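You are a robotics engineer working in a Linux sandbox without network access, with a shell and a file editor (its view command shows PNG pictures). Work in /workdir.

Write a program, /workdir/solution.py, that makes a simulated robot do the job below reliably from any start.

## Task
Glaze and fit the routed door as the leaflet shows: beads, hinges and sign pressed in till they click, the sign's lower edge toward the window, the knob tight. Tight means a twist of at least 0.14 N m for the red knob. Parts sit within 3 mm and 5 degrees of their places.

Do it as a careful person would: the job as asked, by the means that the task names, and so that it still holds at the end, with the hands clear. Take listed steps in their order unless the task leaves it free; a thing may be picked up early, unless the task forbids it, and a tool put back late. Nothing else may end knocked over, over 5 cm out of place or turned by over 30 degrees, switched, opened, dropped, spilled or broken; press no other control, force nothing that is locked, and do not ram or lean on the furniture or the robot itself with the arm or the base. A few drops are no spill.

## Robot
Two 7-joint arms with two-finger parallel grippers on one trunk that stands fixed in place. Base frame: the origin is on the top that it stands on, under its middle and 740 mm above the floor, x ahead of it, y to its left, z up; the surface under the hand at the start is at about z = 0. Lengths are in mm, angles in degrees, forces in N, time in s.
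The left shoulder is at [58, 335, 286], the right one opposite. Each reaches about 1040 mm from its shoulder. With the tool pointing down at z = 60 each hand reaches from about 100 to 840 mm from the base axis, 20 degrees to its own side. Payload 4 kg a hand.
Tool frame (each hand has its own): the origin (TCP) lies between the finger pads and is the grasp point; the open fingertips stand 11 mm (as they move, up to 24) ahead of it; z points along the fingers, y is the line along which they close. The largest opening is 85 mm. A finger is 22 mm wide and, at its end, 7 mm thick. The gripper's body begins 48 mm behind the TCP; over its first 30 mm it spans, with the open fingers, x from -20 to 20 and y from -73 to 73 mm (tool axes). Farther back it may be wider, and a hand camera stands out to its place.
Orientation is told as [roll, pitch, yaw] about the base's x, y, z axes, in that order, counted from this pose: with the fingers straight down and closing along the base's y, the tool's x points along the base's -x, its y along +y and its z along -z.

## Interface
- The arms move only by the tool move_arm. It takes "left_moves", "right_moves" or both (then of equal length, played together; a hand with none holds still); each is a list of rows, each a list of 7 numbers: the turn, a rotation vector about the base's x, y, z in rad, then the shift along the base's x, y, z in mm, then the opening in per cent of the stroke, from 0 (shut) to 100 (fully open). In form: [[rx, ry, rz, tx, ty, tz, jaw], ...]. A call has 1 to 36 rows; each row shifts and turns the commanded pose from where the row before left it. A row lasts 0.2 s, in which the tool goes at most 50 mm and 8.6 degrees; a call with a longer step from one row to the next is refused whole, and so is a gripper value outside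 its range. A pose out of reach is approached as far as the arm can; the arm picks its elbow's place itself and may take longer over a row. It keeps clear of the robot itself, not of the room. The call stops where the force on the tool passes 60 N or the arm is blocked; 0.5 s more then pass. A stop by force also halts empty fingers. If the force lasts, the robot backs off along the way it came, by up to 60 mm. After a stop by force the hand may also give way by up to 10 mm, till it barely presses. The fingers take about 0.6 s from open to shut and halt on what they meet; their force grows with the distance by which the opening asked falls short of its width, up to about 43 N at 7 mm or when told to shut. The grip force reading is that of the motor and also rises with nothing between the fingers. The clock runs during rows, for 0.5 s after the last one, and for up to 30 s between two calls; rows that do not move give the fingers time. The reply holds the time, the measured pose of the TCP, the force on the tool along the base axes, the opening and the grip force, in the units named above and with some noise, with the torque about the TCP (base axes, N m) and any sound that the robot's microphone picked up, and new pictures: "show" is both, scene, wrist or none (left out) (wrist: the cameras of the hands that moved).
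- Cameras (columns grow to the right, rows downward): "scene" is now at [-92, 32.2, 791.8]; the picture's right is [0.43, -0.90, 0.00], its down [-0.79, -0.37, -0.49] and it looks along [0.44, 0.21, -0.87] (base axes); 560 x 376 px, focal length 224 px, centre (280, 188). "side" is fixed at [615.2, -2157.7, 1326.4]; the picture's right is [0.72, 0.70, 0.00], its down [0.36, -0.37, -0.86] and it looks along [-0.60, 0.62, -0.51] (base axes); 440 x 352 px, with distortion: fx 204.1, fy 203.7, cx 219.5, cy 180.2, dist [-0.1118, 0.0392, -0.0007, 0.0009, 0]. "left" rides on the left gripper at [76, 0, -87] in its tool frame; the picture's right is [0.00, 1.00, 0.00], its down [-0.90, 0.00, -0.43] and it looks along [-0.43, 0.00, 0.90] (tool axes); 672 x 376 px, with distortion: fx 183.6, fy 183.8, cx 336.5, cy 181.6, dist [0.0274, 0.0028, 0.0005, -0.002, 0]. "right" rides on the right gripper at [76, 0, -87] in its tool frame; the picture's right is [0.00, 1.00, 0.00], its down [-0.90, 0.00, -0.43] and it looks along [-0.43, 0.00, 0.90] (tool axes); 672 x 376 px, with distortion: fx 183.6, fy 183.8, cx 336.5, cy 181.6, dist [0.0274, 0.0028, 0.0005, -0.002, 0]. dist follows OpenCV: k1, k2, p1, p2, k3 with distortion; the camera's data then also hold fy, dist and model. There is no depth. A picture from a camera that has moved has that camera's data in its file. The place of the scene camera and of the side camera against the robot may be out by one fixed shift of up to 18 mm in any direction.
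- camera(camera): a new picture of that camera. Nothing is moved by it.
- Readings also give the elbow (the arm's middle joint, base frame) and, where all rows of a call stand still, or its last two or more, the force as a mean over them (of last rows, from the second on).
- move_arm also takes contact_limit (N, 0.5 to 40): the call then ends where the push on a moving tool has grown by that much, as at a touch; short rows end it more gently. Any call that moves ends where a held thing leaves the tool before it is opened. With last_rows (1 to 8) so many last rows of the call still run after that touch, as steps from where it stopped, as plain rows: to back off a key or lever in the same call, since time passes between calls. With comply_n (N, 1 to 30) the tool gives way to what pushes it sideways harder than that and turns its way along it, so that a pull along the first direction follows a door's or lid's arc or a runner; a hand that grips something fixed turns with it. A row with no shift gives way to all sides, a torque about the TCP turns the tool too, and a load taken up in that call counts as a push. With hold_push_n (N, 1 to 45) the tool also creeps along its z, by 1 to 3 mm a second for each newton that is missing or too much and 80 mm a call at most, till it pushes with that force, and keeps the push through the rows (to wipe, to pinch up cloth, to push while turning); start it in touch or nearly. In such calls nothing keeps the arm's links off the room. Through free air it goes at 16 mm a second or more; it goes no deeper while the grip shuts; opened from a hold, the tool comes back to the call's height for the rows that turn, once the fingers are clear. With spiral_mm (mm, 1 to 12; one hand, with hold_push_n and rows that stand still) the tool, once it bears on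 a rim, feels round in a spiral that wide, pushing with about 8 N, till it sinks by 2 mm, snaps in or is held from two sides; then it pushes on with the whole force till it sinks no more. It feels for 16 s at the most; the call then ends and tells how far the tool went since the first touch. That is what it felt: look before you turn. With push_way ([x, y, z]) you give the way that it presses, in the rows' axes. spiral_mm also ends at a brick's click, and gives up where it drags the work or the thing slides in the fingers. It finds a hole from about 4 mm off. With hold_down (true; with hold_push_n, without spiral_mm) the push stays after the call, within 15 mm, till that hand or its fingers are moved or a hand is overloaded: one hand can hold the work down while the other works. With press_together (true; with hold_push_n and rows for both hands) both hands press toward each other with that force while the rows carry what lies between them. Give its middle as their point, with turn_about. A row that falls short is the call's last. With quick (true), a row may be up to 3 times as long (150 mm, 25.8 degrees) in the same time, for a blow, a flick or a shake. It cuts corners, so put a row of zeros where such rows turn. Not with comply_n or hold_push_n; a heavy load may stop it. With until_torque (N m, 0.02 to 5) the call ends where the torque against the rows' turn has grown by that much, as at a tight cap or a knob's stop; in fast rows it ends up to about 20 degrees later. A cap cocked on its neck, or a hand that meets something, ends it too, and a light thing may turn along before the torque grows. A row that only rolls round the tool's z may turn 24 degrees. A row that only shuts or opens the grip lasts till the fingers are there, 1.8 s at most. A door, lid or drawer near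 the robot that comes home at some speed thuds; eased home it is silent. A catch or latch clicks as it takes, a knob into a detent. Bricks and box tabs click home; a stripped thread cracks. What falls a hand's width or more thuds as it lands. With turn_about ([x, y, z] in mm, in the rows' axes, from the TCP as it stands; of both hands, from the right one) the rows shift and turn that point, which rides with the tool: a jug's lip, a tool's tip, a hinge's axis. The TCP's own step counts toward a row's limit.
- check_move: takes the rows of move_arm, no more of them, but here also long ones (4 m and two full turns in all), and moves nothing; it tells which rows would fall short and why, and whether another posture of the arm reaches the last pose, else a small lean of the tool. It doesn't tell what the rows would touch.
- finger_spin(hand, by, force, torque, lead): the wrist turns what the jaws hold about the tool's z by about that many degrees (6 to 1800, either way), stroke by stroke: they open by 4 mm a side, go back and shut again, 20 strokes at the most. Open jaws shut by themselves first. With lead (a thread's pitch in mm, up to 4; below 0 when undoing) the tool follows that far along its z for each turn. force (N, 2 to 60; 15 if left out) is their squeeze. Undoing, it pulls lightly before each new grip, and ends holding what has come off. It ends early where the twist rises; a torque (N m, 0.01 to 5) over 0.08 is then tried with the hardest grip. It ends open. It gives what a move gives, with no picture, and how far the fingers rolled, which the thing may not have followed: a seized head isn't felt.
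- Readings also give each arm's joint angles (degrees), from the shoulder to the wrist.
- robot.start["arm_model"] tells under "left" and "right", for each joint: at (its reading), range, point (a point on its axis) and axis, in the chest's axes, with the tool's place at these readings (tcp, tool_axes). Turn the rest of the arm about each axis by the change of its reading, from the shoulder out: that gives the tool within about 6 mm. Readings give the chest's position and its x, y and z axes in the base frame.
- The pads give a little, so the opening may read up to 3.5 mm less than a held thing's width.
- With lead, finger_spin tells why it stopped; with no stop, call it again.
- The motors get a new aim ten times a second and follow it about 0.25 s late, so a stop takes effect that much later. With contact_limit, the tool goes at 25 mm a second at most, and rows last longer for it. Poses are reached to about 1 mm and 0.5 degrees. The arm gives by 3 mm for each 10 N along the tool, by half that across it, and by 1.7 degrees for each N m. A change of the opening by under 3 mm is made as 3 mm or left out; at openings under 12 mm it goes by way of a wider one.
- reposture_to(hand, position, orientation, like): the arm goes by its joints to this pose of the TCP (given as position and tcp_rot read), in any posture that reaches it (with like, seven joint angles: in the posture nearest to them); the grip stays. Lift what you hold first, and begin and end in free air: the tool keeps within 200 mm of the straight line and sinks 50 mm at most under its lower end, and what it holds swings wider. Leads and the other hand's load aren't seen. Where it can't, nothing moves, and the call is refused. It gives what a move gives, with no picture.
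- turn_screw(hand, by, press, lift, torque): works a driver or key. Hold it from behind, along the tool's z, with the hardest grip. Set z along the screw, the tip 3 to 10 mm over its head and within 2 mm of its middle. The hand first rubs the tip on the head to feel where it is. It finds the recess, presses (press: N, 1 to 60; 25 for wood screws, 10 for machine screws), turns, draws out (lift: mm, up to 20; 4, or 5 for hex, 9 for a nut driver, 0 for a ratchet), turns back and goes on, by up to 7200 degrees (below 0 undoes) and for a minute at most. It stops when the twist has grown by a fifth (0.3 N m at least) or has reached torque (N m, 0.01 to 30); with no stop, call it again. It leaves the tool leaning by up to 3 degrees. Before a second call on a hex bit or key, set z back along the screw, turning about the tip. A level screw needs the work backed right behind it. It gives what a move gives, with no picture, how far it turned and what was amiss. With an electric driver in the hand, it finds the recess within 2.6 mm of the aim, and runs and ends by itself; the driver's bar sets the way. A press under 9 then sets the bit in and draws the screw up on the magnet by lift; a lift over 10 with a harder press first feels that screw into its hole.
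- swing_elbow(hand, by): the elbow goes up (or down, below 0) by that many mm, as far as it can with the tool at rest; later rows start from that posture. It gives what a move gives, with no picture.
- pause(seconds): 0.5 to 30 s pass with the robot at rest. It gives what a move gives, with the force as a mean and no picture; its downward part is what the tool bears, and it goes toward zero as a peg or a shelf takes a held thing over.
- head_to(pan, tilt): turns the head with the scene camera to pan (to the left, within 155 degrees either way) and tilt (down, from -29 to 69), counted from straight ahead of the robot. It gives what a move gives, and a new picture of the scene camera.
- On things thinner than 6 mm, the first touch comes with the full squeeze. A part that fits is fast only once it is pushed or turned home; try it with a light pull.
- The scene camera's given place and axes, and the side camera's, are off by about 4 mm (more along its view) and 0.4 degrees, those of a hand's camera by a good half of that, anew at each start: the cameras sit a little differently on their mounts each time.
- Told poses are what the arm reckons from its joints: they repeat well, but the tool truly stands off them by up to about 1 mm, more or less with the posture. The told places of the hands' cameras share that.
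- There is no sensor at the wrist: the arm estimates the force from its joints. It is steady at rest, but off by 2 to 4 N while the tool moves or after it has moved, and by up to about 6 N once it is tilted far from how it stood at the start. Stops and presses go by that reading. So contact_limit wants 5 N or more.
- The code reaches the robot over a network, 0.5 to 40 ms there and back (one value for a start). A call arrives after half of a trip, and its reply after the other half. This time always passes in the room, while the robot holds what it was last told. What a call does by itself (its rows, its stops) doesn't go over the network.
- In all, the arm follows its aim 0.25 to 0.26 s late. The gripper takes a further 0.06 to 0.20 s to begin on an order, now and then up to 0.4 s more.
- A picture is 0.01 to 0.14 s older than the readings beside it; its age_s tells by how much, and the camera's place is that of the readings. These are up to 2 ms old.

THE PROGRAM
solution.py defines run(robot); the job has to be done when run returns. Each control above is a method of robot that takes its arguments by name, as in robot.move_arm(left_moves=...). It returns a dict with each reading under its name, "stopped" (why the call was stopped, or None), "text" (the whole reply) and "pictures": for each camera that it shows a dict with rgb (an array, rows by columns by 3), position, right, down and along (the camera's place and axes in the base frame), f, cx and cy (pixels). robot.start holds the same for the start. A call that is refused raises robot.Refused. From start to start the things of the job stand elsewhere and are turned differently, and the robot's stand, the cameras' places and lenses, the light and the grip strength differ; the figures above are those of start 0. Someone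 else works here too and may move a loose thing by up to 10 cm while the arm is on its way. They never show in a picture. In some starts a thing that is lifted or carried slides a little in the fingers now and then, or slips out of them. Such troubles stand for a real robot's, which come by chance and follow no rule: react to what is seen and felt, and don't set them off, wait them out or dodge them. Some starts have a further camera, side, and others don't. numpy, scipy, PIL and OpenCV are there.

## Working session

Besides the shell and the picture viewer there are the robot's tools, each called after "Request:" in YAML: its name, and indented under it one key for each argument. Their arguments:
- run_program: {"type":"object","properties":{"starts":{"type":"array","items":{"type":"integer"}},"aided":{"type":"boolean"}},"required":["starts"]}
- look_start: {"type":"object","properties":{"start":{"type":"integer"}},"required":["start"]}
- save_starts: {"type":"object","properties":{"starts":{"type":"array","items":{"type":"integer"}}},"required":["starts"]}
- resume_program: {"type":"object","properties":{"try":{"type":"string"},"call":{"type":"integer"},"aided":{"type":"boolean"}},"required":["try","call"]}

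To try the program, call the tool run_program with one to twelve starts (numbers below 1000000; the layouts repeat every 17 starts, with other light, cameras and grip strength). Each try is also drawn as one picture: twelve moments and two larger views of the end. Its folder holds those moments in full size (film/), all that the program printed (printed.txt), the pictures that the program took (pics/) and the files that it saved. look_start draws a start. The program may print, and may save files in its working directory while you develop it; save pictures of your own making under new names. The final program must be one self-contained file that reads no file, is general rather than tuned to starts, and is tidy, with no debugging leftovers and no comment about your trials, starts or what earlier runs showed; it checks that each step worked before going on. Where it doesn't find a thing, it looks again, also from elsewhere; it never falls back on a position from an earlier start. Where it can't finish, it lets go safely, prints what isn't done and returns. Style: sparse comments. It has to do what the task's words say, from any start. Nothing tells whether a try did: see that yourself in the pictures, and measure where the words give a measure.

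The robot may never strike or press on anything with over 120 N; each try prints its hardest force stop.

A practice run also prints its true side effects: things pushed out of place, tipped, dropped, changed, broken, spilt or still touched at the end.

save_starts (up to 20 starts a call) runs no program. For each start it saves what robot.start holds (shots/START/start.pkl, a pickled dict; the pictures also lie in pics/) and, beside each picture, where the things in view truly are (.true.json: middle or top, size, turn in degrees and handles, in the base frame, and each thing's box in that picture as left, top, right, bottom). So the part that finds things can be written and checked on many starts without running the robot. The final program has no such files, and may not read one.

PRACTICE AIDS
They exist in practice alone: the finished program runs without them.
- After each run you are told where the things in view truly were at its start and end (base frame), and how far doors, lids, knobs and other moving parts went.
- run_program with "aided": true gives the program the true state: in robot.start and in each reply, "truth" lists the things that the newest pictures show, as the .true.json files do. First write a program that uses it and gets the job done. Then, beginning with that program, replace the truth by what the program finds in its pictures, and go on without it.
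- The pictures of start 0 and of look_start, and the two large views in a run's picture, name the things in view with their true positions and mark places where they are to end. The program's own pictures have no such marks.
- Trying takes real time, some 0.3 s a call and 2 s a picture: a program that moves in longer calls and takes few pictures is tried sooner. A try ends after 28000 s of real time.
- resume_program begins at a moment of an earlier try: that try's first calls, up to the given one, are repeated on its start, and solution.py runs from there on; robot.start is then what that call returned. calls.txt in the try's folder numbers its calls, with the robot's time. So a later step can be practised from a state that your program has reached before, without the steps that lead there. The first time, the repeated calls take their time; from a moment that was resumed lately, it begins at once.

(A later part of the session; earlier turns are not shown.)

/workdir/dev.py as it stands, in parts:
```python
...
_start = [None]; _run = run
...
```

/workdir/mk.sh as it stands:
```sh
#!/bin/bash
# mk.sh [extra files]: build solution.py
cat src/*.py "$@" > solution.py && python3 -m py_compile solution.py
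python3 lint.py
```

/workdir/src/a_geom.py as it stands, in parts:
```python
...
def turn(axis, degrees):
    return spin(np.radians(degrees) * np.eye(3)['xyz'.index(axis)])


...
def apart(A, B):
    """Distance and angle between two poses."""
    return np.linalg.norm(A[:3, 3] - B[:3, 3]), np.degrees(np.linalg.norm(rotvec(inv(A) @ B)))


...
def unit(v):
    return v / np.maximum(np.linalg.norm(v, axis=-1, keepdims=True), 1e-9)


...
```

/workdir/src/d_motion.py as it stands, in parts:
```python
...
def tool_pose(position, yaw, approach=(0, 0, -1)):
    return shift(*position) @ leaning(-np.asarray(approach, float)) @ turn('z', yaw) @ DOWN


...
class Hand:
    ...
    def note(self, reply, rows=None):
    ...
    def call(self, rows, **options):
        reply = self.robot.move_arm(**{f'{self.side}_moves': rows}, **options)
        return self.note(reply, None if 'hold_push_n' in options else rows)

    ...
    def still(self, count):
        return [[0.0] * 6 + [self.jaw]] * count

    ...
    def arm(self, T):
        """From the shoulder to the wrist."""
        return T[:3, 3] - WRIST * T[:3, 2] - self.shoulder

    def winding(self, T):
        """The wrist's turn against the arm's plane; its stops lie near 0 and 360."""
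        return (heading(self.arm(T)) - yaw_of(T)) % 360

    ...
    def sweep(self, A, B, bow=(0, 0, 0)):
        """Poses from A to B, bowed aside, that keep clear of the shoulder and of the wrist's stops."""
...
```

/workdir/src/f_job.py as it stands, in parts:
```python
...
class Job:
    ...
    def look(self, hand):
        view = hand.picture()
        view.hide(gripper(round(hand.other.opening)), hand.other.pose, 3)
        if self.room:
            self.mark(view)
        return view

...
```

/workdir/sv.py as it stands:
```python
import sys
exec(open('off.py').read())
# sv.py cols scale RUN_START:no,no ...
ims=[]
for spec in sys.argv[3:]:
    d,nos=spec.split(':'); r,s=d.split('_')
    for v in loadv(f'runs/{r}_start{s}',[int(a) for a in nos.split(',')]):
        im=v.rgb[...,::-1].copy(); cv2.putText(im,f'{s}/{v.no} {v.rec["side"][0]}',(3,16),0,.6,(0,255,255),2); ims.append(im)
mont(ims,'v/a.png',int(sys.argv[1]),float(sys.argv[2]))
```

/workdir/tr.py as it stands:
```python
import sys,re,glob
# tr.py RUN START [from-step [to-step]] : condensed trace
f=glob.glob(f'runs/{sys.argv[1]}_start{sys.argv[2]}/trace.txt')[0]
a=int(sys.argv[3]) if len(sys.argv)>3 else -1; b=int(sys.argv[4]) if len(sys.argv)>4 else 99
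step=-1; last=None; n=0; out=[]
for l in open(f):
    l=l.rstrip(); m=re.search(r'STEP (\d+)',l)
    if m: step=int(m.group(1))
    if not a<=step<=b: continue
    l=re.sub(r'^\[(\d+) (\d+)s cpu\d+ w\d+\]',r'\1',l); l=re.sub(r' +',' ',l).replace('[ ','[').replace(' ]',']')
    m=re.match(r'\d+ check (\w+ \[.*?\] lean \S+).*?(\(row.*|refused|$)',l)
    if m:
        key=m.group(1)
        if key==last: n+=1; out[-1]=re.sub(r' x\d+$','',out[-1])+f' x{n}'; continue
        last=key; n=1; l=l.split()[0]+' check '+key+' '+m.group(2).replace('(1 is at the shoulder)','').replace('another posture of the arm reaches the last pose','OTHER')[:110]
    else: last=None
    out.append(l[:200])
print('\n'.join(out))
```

View /workdir/v/a.png

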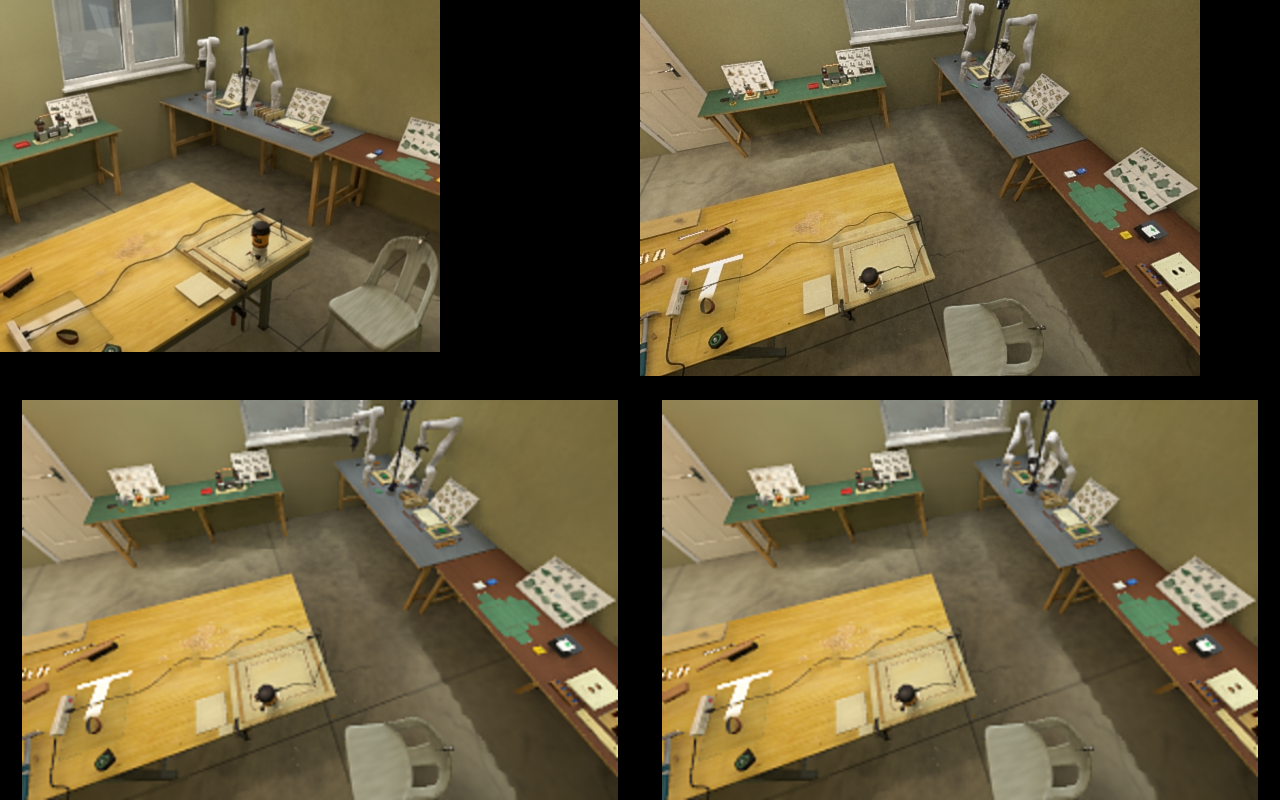

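```bash
cd /workdir
cat > body.py <<'EOF'
def run(robot):
    job = Job(robot); _start[0] = robot.start
    def sw(h, r):
        e = np.array(r[h.side + '_elbow']) - h.shoulder; a = unit(h.arm(h.pose)); up = unit(np.array([0, 0, 1]) - a * a[2])
        return f"sw {np.degrees(np.arctan2(e @ np.cross(a, up), e @ up)):.0f} j {h.joints.round().astype(int)}"
    def go(h, T, n=6):
        rows = h.rows(h.sweep(h.pose, T)); out = []
        for i in range(0, len(rows), n): r = h.call(rows[i:i + n]); out.append(sw(h, r).split()[1])
        print(h.side, 'go', T[:3, 3].round(), 'wind', round(h.winding(T)), len(rows), 'rows', ' '.join(out), sw(h, r), h.stopped, f"t {r['time_s']}")
    def up(h, by=300):
        p = h.pose; r = h.note(robot.swing_elbow(hand=h.side, by=by)); print('  up', sw(h, r), apart(p, h.pose)[0].round(1), h.stopped, f"t {r['time_s']}", [l for l in r['text'].splitlines() if not l.startswith(('left_', 'right_', 'chest', 'head', 'time'))][:2])
    def at(h, az, r, z, wind, app=(0, 0, -1)):
        return tool_pose((*(h.shoulder + turn('z', az)[:3, 0] * r)[:2], z), az - wind, app)
    L, R = job.hands
    up(R); go(R, at(R, 0, 380, 300, 180)); up(R); up(L)
    go(L, at(L, 20, 400, 300, L.winding(L.pose))); up(L)
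    go(L, at(L, 20, 400, 300, 180)); up(L)
    go(L, at(L, 20, 400, 300, 330)); up(L)
    go(L, at(L, 20, 400, 300, 30)); up(L)
    go(L, at(L, -18, 360, 130, 230))
    for i in range(2): print('  still', sw(L, L.call(L.still(10))))
    up(L)
    go(L, at(L, -18, 360, 70, 230)); go(L, at(L, -18, 360, 130, 230)); up(L)
    go(L, at(L, 60, 350, 130, 230)); up(L)
    go(L, at(L, 60, 240, 130, 230)); up(L)
    go(L, at(L, -20, 240, 130, 130)); up(L)
    go(L, at(L, 60, 370, 300, 130)); up(L)
    go(R, at(R, 60, 450, 130, 100)); up(R)
    go(R, at(R, 55, 480, 130, 180, (0, .707, -.707))); up(R)
    go(R, at(R, 60, 330, 130, 300)); up(R)
    go(R, at(R, 60, 330, 130, 60), 36); up(R); up(R, -30); up(R, 10)
EOF
./mk.sh dev.py body.py
```

```text
(no output)
```

Request:
run_program:
  starts: [0]

```text
start 0: the program ran to its end; ended at 122 s after 76 calls; force stops 0; side effects: none; picture: runs/020_start0/film.png
truly, at the start (base frame, mm): window pane middle [211.0, 521.0, 16.0], turned -84.0 degrees; long glazing bead middle [381.0, -11.0, 9.0], turned -2.0 degrees; long glazing bead middle [380.0, -44.0, 9.0], turned -2.0 degrees; short glazing bead middle [439.0, -146.0, 6.0], turned -2.0 degrees; short glazing bead middle [146.0, 16.0, 6.0], turned -74.0 degrees; first aid sign middle [349.0, -98.0, 6.0], turned 102.0 degrees; knock-in hinge middle [170.0, 688.0, 13.0], turned 86.0 degrees; knock-in hinge middle [548.0, 580.0, 13.0], turned 109.0 degrees; red knob middle [201.0, -79.0, 16.0], turned -100.0 degrees; hinge block middle [390.0, 600.0, 8.0], turned -90.0 degrees; routed door frame middle [350.0, 210.0, 21.0], turned -90.0 degrees; pane rest middle [315.0, 509.0, 7.0], turned 11.0 degrees; leaflet middle [615.0, 177.0, 133.0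], turned -87.0 degrees; end board middle [360.0, -266.0, 46.0], turned -90.0 degrees; end board middle [360.0, -310.0, 46.0], turned -90.0 degrees
truly, at the end (base frame, mm): window pane middle [211.0, 521.0, 16.0], turned -84.0 degrees; long glazing bead middle [381.0, -11.0, 9.0], turned -2.0 degrees; long glazing bead middle [380.0, -44.0, 9.0], turned -2.0 degrees; short glazing bead middle [439.0, -146.0, 6.0], turned -2.0 degrees; short glazing bead middle [146.0, 16.0, 6.0], turned -74.0 degrees; first aid sign middle [349.0, -98.0, 6.0], turned 102.0 degrees; knock-in hinge middle [548.0, 580.0, 13.0], turned 109.0 degrees; red knob middle [201.0, -79.0, 16.0], turned -100.0 degrees; end board middle [360.0, -266.0, 46.0], turned -90.0 degrees; routed door frame middle [350.0, 210.0, 21.0], turned -90.0 degrees; end board middle [360.0, -310.0, 46.0], turned -90.0 degrees; hinge block middle [390.0, 600.0, 8.0], turned -90.0 degrees; pane rest middle [315.0, 509.0, 7.0], turned 11.0 degrees; grooved shelf middle [360.0, -354.0, 42.0], turned -90.0 degrees; board stand middle [360.0, -376.0, 15.0], turned -90.0 degrees; grooved shelf middle [360.0, -398.0, 42.0], turned -90.0 degrees
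. 130.] wind 230 58 rows 4 2 1 -0 -1 -3 -5 -7 -10 -13 sw -13 j [ -4  24 -29 117  17  42  32]  t 56.6
  still sw -13 j [ -4  24 -29 117  17  42  32]
  still sw -13 j [ -4  24 -29 117  17  42  32]
  up sw -7 j [  6  22 -16 117   9  41  41] 0.5  t 62.8 ['left hand out of reach, approached as far as the arm can: row 1']
left go [402. 219.  70.] wind 230 2 rows -8 sw -8 j [  8  30 -13 121  12  30  38]  t 63.7
left go [402. 219. 130.] wind 230 2 rows -8 sw -8 j [  6  22 -16 117   9  41  40]  t 64.6
  up sw -8 j [  6  23 -16 117   9  42  40] 0.1  t 65.4 ['left hand out of reach, approached as far as the arm can: row 1']
left go [235. 633. 130.] wind 230 12 rows -2 3 sw 3 j [-51  20  12 120  -7  40  58]  t 69.7
  up sw 3 j [-51  20  12 120  -7  40  58] 0.5  t 70.5 ['left hand out of reach, approached as far as the arm can: row 1']
left go [180. 538. 130.] wind 230 3 rows 1 sw 1 j [-49   9  13 138  -4  34  55]  t 72.5
  up sw 1 j [-49   9  13 138  -4  34  55] 0.1  t 73.3 ['left hand out of reach, approached as far as the arm can: row 1']
left go [286. 248. 130.] wind 130 15 rows -0 -2 -2 sw -2 j [ 14   9  -6 137   2  34 -52]  t 77.8
  up sw -2 j [ 14   9  -6 137   2  33 -52] 0.4  t 78.6 ['left hand out of reach, approached as far as the arm can: row 1']
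left go [245. 650. 300.] wind 130 16 rows -1 -1 7 sw 7 j [-31  10  35  98  -6  73 -43]  t 84.1
  up sw 7 j [-31  10  35  99  -6  73 -43] 1.1  t 84.9 ['left hand out of reach, approached as far as the arm can: row 1']
right go [285.  60. 130.] wind 100 20 rows -6 -5 -2 -1 sw -1 j [ 62  31   4 100  -2  49  82]  t 91.2
  up sw -1 j [ 62  31   4 101  -2  49  82] 0.4  t 92.0 ['right hand out of reach, approached as far as the arm can: row 1']
right go [335.  63. 130.] wind 157 14 rows 2 33 48 sw 48 j [-10  53 -65 127 -60 -10  87]  t 96.3
  up sw 32 j [ -2  43 -49 128  52  -8 -29] 0.7  t 101.3 ['right hand out of reach, approached as far as the arm can: row 1']
right go [225. -44. 130.] wind 300 21 rows 27 18 8 5 sw 5 j [  51   19  -12  122    6   39 -127]  t 107.5
  up sw 5 j [  51   19  -12  122    6   39 -127] 0.3  t 108.3 ['right hand out of reach, approached as far as the arm can: row 1']
right go [225. -44. 130.] wind 60 35 rows 46 sw 46 j [ 10  42 -76 121  50  58  66]  t 115.9
  up sw 7 j [ 47  20 -16 122   9  39 110] 0.3  t 118.6 ['right hand out of reach, approached as far as the arm can: row 1']
  up sw 26 j [ 20  29 -54 122  33  46  85] 0.4  t 120.6 []
  up sw 22 j [ 24  26 -48 122  29  44  89] 0.2  t 121.6 []
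```

```bash
cd /workdir; ls; wc -l src/*.py
```

```text
__pycache__
ba_door.py
ba_hinge.py
body.py
dev.py
door_ba.npy
exp.py
geo0.py
lib0.py
lint.py
mk.sh
mont.py
off.py
old
pics
runs
sfit.py
shots
solution.py
src
start0
sv.py
t1.py
t10.py
t11.py
t2.py
t3.py
t4.py
t5.py
t6.py
t7.py
t8.py
t9.py
tr.py
v
  154 src/a_geom.py
  171 src/b_models.py
  339 src/c_vision.py
  215 src/d_motion.py
  111 src/e_room.py
  528 src/f_job.py
 1518 total
```

```bash
cd /workdir; cat src/a_geom.py src/b_models.py
```

```text
"""Glaze and fit the cabinet door: pane, long beads, short beads, sign, hinges, knob."""
import collections
import contextlib
import functools
import heapq
import itertools

import cv2
import numpy as np
from scipy.spatial import ConvexHull
from scipy.spatial.transform import Rotation


# ---------------------------------------------------------------- poses and solids (mm, degrees)

def shift(x=0.0, y=0.0, z=0.0):
    T = np.eye(4)
    T[:3, 3] = x, y, z
    return T


def spin(rotvec):
    T = np.eye(4)
    T[:3, :3] = cv2.Rodrigues(np.asarray(rotvec, float))[0]
    return T


def turn(axis, degrees):
    return spin(np.radians(degrees) * np.eye(3)['xyz'.index(axis)])


def inv(T):
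    return np.linalg.inv(T)


def apply(T, points):
    return np.asarray(points, float) @ T[:3, :3].T + T[:3, 3]


def placed(T, position):
    T = T.copy()
    T[:3, 3] = position
    return T


def rotvec(T):
    return Rotation.from_matrix(T[:3, :3]).as_rotvec()


def apart(A, B):
    """Distance and angle between two poses."""
    return np.linalg.norm(A[:3, 3] - B[:3, 3]), np.degrees(np.linalg.norm(rotvec(inv(A) @ B)))


def heading(v):
    return np.degrees(np.arctan2(v[1], v[0]))


def unit(v):
    return v / np.maximum(np.linalg.norm(v, axis=-1, keepdims=True), 1e-9)


def angle(a, b):
    return np.degrees(np.arccos(np.clip(np.dot(a, b), -1, 1)))


def leaning(up):
    """The smallest turn that takes z to this direction."""
    up = unit(np.asarray(up, float))
    axis = np.cross((0, 0, 1), up) if up[2] > -0.9999 else np.array([1.0, 0, 0])
    return spin(unit(axis) * np.arccos(np.clip(up[2], -1, 1)))


def ranked(options, extra):
    """Options, each led by its cost, cheapest first; the extra cost is worked out only where it may matter."""
    heap = [(option[0], i, False) for i, option in enumerate(options)]
    heapq.heapify(heap)
    while heap and heap[0][0] < np.inf:
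        cost, i, whole = heapq.heappop(heap)
        if whole:
            yield cost, *options[i][1:]
        else:
            heapq.heappush(heap, (cost + extra(*options[i][1:]), i, True))


def least(options):
    return next(options, (np.inf,))[0]


def box(xs, ys, zs):
    return np.array(list(itertools.product(xs, ys, zs)), float)


def lathe(*rings, sides=12):
    a = np.arange(sides) * 2 * np.pi / sides
    return np.vstack([np.c_[r * np.cos(a), r * np.sin(a), np.full(sides, z)] for r, z in rings])


class Shape:
    """A union of convex solids, with sample points along its edges."""

    def __init__(self, solids, step=3.0):
        self.solids, self.planes, samples = solids, [], []
        for corners in solids:
            hull = ConvexHull(corners)
            self.planes.append(np.unique(hull.equations.round(5), axis=0))
            for i, (tri, others) in enumerate(zip(hull.simplices, hull.neighbors)):
                for k, j in enumerate(others):
                    n1, n2 = hull.equations[i, :3], hull.equations[j, :3]
                    if j > i and n1 @ n2 < 0.9999:
                        a, b = corners[np.delete(tri, k)]
                        n = max(1, round(np.linalg.norm(b - a) / step))
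                        samples += [(a + (b - a) * (m + 0.5) / n, unit(b - a), n1, n2) for m in range(n)]
        self.points, self.dirs, self.normals1, self.normals2 = np.array(samples).transpose(1, 0, 2)
        self.corners = np.vstack(solids)
        self.cloud = np.vstack([self.corners, self.points])

    def distance(self, points):
        return np.min([(points @ p[:, :3].T + p[:, 3]).max(-1) for p in self.planes], axis=0)

    def hit(self, eye, points):
        """Where each ray from the eye first meets the shape, as a fraction of the way to its point."""
        first = np.full(len(points), np.inf)
        for p in self.planes:
            slope = (points - eye) @ p[:, :3].T
            t = -(p[:, :3] @ eye + p[:, 3]) / np.where(np.abs(slope) < 1e-9, 1e-9, slope)
            enter, leave = np.where(slope < 0, t, 0).max(1), np.where(slope >= 0, t, np.inf).min(1)
            first = np.where(enter < leave, np.minimum(first, enter), first)
        return first

    def gap(self, other, T):
        """The distance to another shape that stands at T in this one's frame."""
        return min(self.distance(apply(T, other.cloud)).min(), other.distance(apply(inv(T), self.cloud)).min())

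    def creases(self, eye):
        """Samples on sharp edges whose two faces are both in sight: points, directions, a way across."""
        ray = unit(eye - self.points)
        k = np.flatnonzero((np.minimum((ray * self.normals1).sum(1), (ray * self.normals2).sum(1)) > 0.1)
                           & ((self.normals1 * self.normals2).sum(1) < 0.3))
        k = k[self.hit(eye, self.points[k]) > 0.997]
        return self.points[k], self.dirs[k], self.normals1[k] - self.normals2[k]

    def outline(self, eye):
        """Edge samples on the silhouette: points, directions, outward normals, how squarely their face is seen."""
        ray = unit(eye - self.points)
        c1, c2 = (ray * self.normals1).sum(1), (ray * self.normals2).sum(1)
        k = np.flatnonzero((c1 > 0) != (c2 > 0))
        out = unit(np.cross(ray[k], self.dirs[k]))
        out *= np.sign((out * (self.normals1[k] + self.normals2[k])).sum(1))[:, None]
        free = np.isinf(self.hit(eye, self.points[k] + 0.4 * out))
        k = k[free]
        return self.points[k], self.dirs[k], out[free], np.maximum(c1, c2)[k]


# ---------------------------------------------------------------- the robot

DOWN = np.diag([-1.0, 1.0, -1.0, 1.0])
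WRIST = 310.0
STROKE = 85.0
PAD = 11.0
CAMERA = (76.0, 0.0, -87.0)
MAST = [box((-100, 40), (-55, 60), (0, 100)),
        np.vstack([box((-78, -22), (-28, 28), (100,)), box((-188, -132), (-28, 28), (800,))])]


def tip_reach(opening):
    return np.interp(opening, (0, 20, 38, 59, 72, 85), (24.2, 24.2, 22.8, 19.3, 15.8, 11.0))


@functools.lru_cache(None)
def gripper(opening):
    """Fingertips, fingers, links, palm, wrist and what stands out from it, in the tool frame."""
    tip, y = tip_reach(opening), opening / 2
    finger = [box((-PAD, PAD), (y, y + 7), (tip - 7, tip)),
              box((-PAD, PAD), (y, y + 13), (tip - 43, tip - 7)),
              np.vstack([box((-14, 14), (y, y + 33), (tip - 44,)), box((-19, 19), (5, 65 + y / 5), (-78, -98))])]
    return Shape([s * (1, side, 1) for s in finger for side in (1, -1)] + [
        box((-20, 20), (-42, 42), (-100, -57)),
        lathe((42, -100), (48, -WRIST - 45), sides=6),
        box((40, 100), (-15, 15), (-125, -82)),
        box((-56, -30), (-16, 16), (-125, -80)),
        box((40, 86), (-46, 46), (-182, -155))], step=25)


@functools.lru_cache(None)
def fingers(opening):
    return Shape(gripper(opening).solids[:7], step=8)


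# ---------------------------------------------------------------- the door
# Its frame: origin on the bench under its middle, x toward the hinges, y toward the sign.

FACE = 24.0
GLASS_TOP = 16.0
REBATE = (58.0, 95.0)
POCKET = (50.8, 13.8)
POCKET_Y = 123.0
HOLES = [(79.0, y, FACE) for y in (-99.0, -71.0, 71.0, 99.0)]
STUD_X = -79.0
PITCH = 1.0
WORK_AREA = ((-420, 400), (-540, 640))

DOOR = Shape([box((-100, 100), (-150, 150), (0, GLASS_TOP)), box((STUD_X - 3, STUD_X + 3), (-3, 3), (FACE, 36))]
             + [box((s * 58, s * 100), (-150, 150), (0, FACE)) for s in (1, -1)]
             + [box((-100, 100), (s * 95, s * 150), (0, FACE)) for s in (1, -1)]
             + [box((s * 75, s * 114), (t * 125, t * 164), (0, 20)) for s in (1, -1) for t in (1, -1)], step=100)
LEAFLET = Shape([np.vstack([box((0, 193), (-210, 210), (0,)), box((134,), (-210, 210), (265,))])], step=15)


# ---------------------------------------------------------------- the parts

Grip = collections.namedtuple('Grip', 'tool width cost fits offset')


def pinches(seat, width, pitches, offsets=(0,), fits=False):
    """Grips across the y of a frame, with the fingertips no deeper than its origin."""
    return [Grip(seat @ shift(offset, 0, PAD * abs(np.sin(np.radians(pitch)))) @ turn('y', pitch) @ turn('z', flip)
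                 @ shift(z=tip_reach(width)) @ DOWN, width, (pitch / 10) ** 2 + fits * abs(offset) / 8, fits, offset)
            for pitch in pitches for offset in offsets for flip in (0, 180)]


def clasps(middle, width, pitches, depth, fits=False):
    """Grips across y from all round a point, with the fingertips past it."""
    return [Grip(shift(*middle) @ turn('y', pitch) @ turn('z', flip) @ shift(z=tip_reach(width) - depth) @ DOWN,
                 width, 8 - depth + fits * (pitch / 8) ** 2, fits, 0) for pitch in pitches for flip in (0, 180)]


def bar(length, width):
    """A chart pattern for a strip with nothing of its colour round it."""
    x, y = length / 2, width / 2
    return [(-x, x, -y, y, 1), (-x, x, y + 6, y + 14, -0.2), (-x, x, -y - 14, -y - 6, -0.2),
            (x + 8, x + 24, -y, y, -0.3), (-x - 24, -x - 8, -y, y, -0.3)]


class Kind:
    """A sort of part: its look, the ways it can lie (the right way up first), and how it can be held."""

    def __init__(self, name, colour, solids, pattern, yaws, spins, rests, twins, grips, unseen=(), rim=FACE,
                 proud=1.5, inset=0.0, snaps=True):
        self.name, self.colour, self.pattern, self.yaws, self.spins = name, colour, pattern, yaws, spins
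        self.rests, self.twins, self.grips = rests, twins, grips
        self.rim = rim          # the highest level that it has to clear on its way in
        self.proud = proud      # how high it stands in its place before it is driven home
        self.inset = inset      # how far from the rebate's side it is let down
        self.snaps = snaps
        self.shape = Shape(solids, step=2.5)
        self.body = Shape(solids + list(unseen), step=12)
        self.middle = self.shape.cloud.mean(0)
        top = 100 * (1 - self.shape.hit(np.array([0, 0, 100.0]), np.zeros((1, 3)))[0])
        self.touches = pinches(shift(z=top), 0, LEANS)

    def foot(self, T):
        return apply(T, self.body.corners)[:, 2].min()

    def resting(self, T, level):
        return shift(z=level - self.foot(T)) @ T

    def tilt(self, T, rest):
        """How far it lies from a rest."""
        return min(angle((T @ twin)[2, :3], rest[2, :3]) for twin in self.twins)

    def lies_at(self, T, place):
        x, y, z = (T - place)[:3, 3]
        twist = min(apart(T @ twin, place)[1] for twin in self.twins)
        return np.hypot(x, y) < 3 and z < self.proud + 2 and twist < (18 if self is KNOB else 4)


LEVEL = np.eye(4)
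LEANS = (0, -6, 6, -12, 12, -18, 18)
STEEP = LEANS + (-26, 26, -35, 35)
HALF_TURN = range(0, 180, 6)
FULL_TURN = range(0, 360, 30)
FLIPS = [LEVEL] + [turn(axis, 180) for axis in 'zxy']


def bead(name, length, offsets, rim):
    return Kind(name, 'brown', [box((-length / 2, length / 2), (-5.5, 5.5), (-8.5, 8.5))], bar(length, 11), HALF_TURN,
                (0,), [LEVEL, turn('x', 90)], FLIPS,
                pinches(shift(z=2), 11, LEANS, (0, -16, 16) + offsets, fits=True)
                + pinches(turn('x', -90) @ shift(z=-3.5), 17, STEEP, offsets), rim=rim, proud=2.0, inset=1.2)


PANE = Kind('pane', 'green', [box((-33, 33), (-11, 11), (3, 15)), box((-11, 11), (-33, 33), (3, 15))],
            [(-33, 33, -11, 11, 0.5), (-11, 11, -33, 33, 0.5)]
            + [(x - 8, x + 8, y - 8, y + 8, -0.25) for x in (-27, 27) for y in (-27, 27)], range(0, 90, 10), (0,),
            [LEVEL], FLIPS[:2],
            [g for yaw in (0, 90) for g in pinches(shift(z=4.5) @ turn('z', yaw), 66, LEANS + (-24, 24), fits=True)],
            unseen=[box((-57, 57), (-94, 94), (0, 3))], proud=0.0, snaps=False)
GLASS = Shape(PANE.body.solids[2:], step=4)
LONG_BEAD = bead('long bead', 189, (-36, 36, -56, 56), FACE)
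SHORT_BEAD = bead('short bead', 92, (-34, 34), 33.0)
SIGN = Kind('sign', 'green', [box((-49.8, 49.8), (-12.8, 12.8), (-5.8, 5.8))], bar(100, 20), HALF_TURN, (0,),
            [LEVEL, turn('x', 90)], [LEVEL],
            pinches(shift(z=-0.5), 26, LEANS, (0, -16, 16, -34, 34), fits=True)
            + [g for roll in (90, -90) for g in pinches(turn('x', roll) @ shift(z=3), 12, STEEP, (0, -36, 36))]
            + pinches(turn('x', 180) @ shift(z=-3.5), 26, STEEP, (-36, 36)))
LETTERS = np.array([[c == '#' for c in row] for row in (
    '..########...##..##########...########..##########........####.....###.##########...',
    '..###........##..###....###...###..........###...........######....###.####....###..',
    '..########...##..#########.....#######.....###..........########...###.####....###..',
    '..###........##..###...###..........###....###.........##########..###.####...####..',
    '..###........##..###....###...########.....###.........###....###..###..#########...')], float)
HINGE = Kind('hinge', 'brass',
             [box((-10.9, 23.5), (-23.8, 23.8), (0, 3)), box((-6.8, 6.8), (-19.8, 19.8), (3, 10.4)),
              apply(shift(23.5, 0, 5.2) @ turn('x', 90), lathe((4.2, -23.8), (4.2, 23.8), sides=8)),
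              box((23.8, 26), (-23.8, 23.8), (5.2, 23.6))],
             [(-16, 16, -16, 16, 1.3), (-44, 44, -44, 44, -0.6)], (0,), FULL_TURN,
             [turn('y', pitch) for pitch in (24.8, -50, 95, 204)], [LEVEL],
             pinches(shift(z=4), 40, (0, -6, 6, -12, 12, -16, 16), fits=True)
             + [g for depth in (3, 8) for g in clasps((9, 0, 5), 48, range(0, 360, 12), depth)],
             unseen=[lathe((3.6, 0), (3.6, -8), (1.5, -10.5), sides=6) + (0, y, 0) for y in (-14, 14)], proud=9.0)
KNOB = Kind('knob', 'red', [lathe((8.6, 0), (8.6, 16)), lathe((9, 15), (16.1, 17.2), (16.1, 27.2), (12.2, 30.3), (1, 31))],
            [(-10, 10, -10, 10, 1.2), (-32, 32, -32, 32, -0.6)], (0,), FULL_TURN,
            [LEVEL, turn('y', 66), turn('y', 175)], [turn('z', yaw) for yaw in range(0, 360, 30)],
            clasps((0, 0, 22.2), 32, (0, -10, 10, -20, 20), 8, fits=True)
            + clasps((0, 0, 22.2), 32, range(30, 181, 15), 6), rim=36.0, proud=6.4, snaps=False)

STEPS = [(PANE, [shift(z=13)]),
         (LONG_BEAD, [shift(s * 52.2, 0, 24.5) @ turn('z', s * 90) for s in (1, -1)]),
         (SHORT_BEAD, [shift(0, s * 89.2, 24.5) @ turn('z', 90 + s * 90) for s in (1, -1)]),
         (SIGN, [shift(0, POCKET_Y, 26.8)]),
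         (HINGE, [shift(77.7, y, FACE) for y in (85, -85)]),
         (KNOB, [shift(STUD_X, 0, FACE)])]
```

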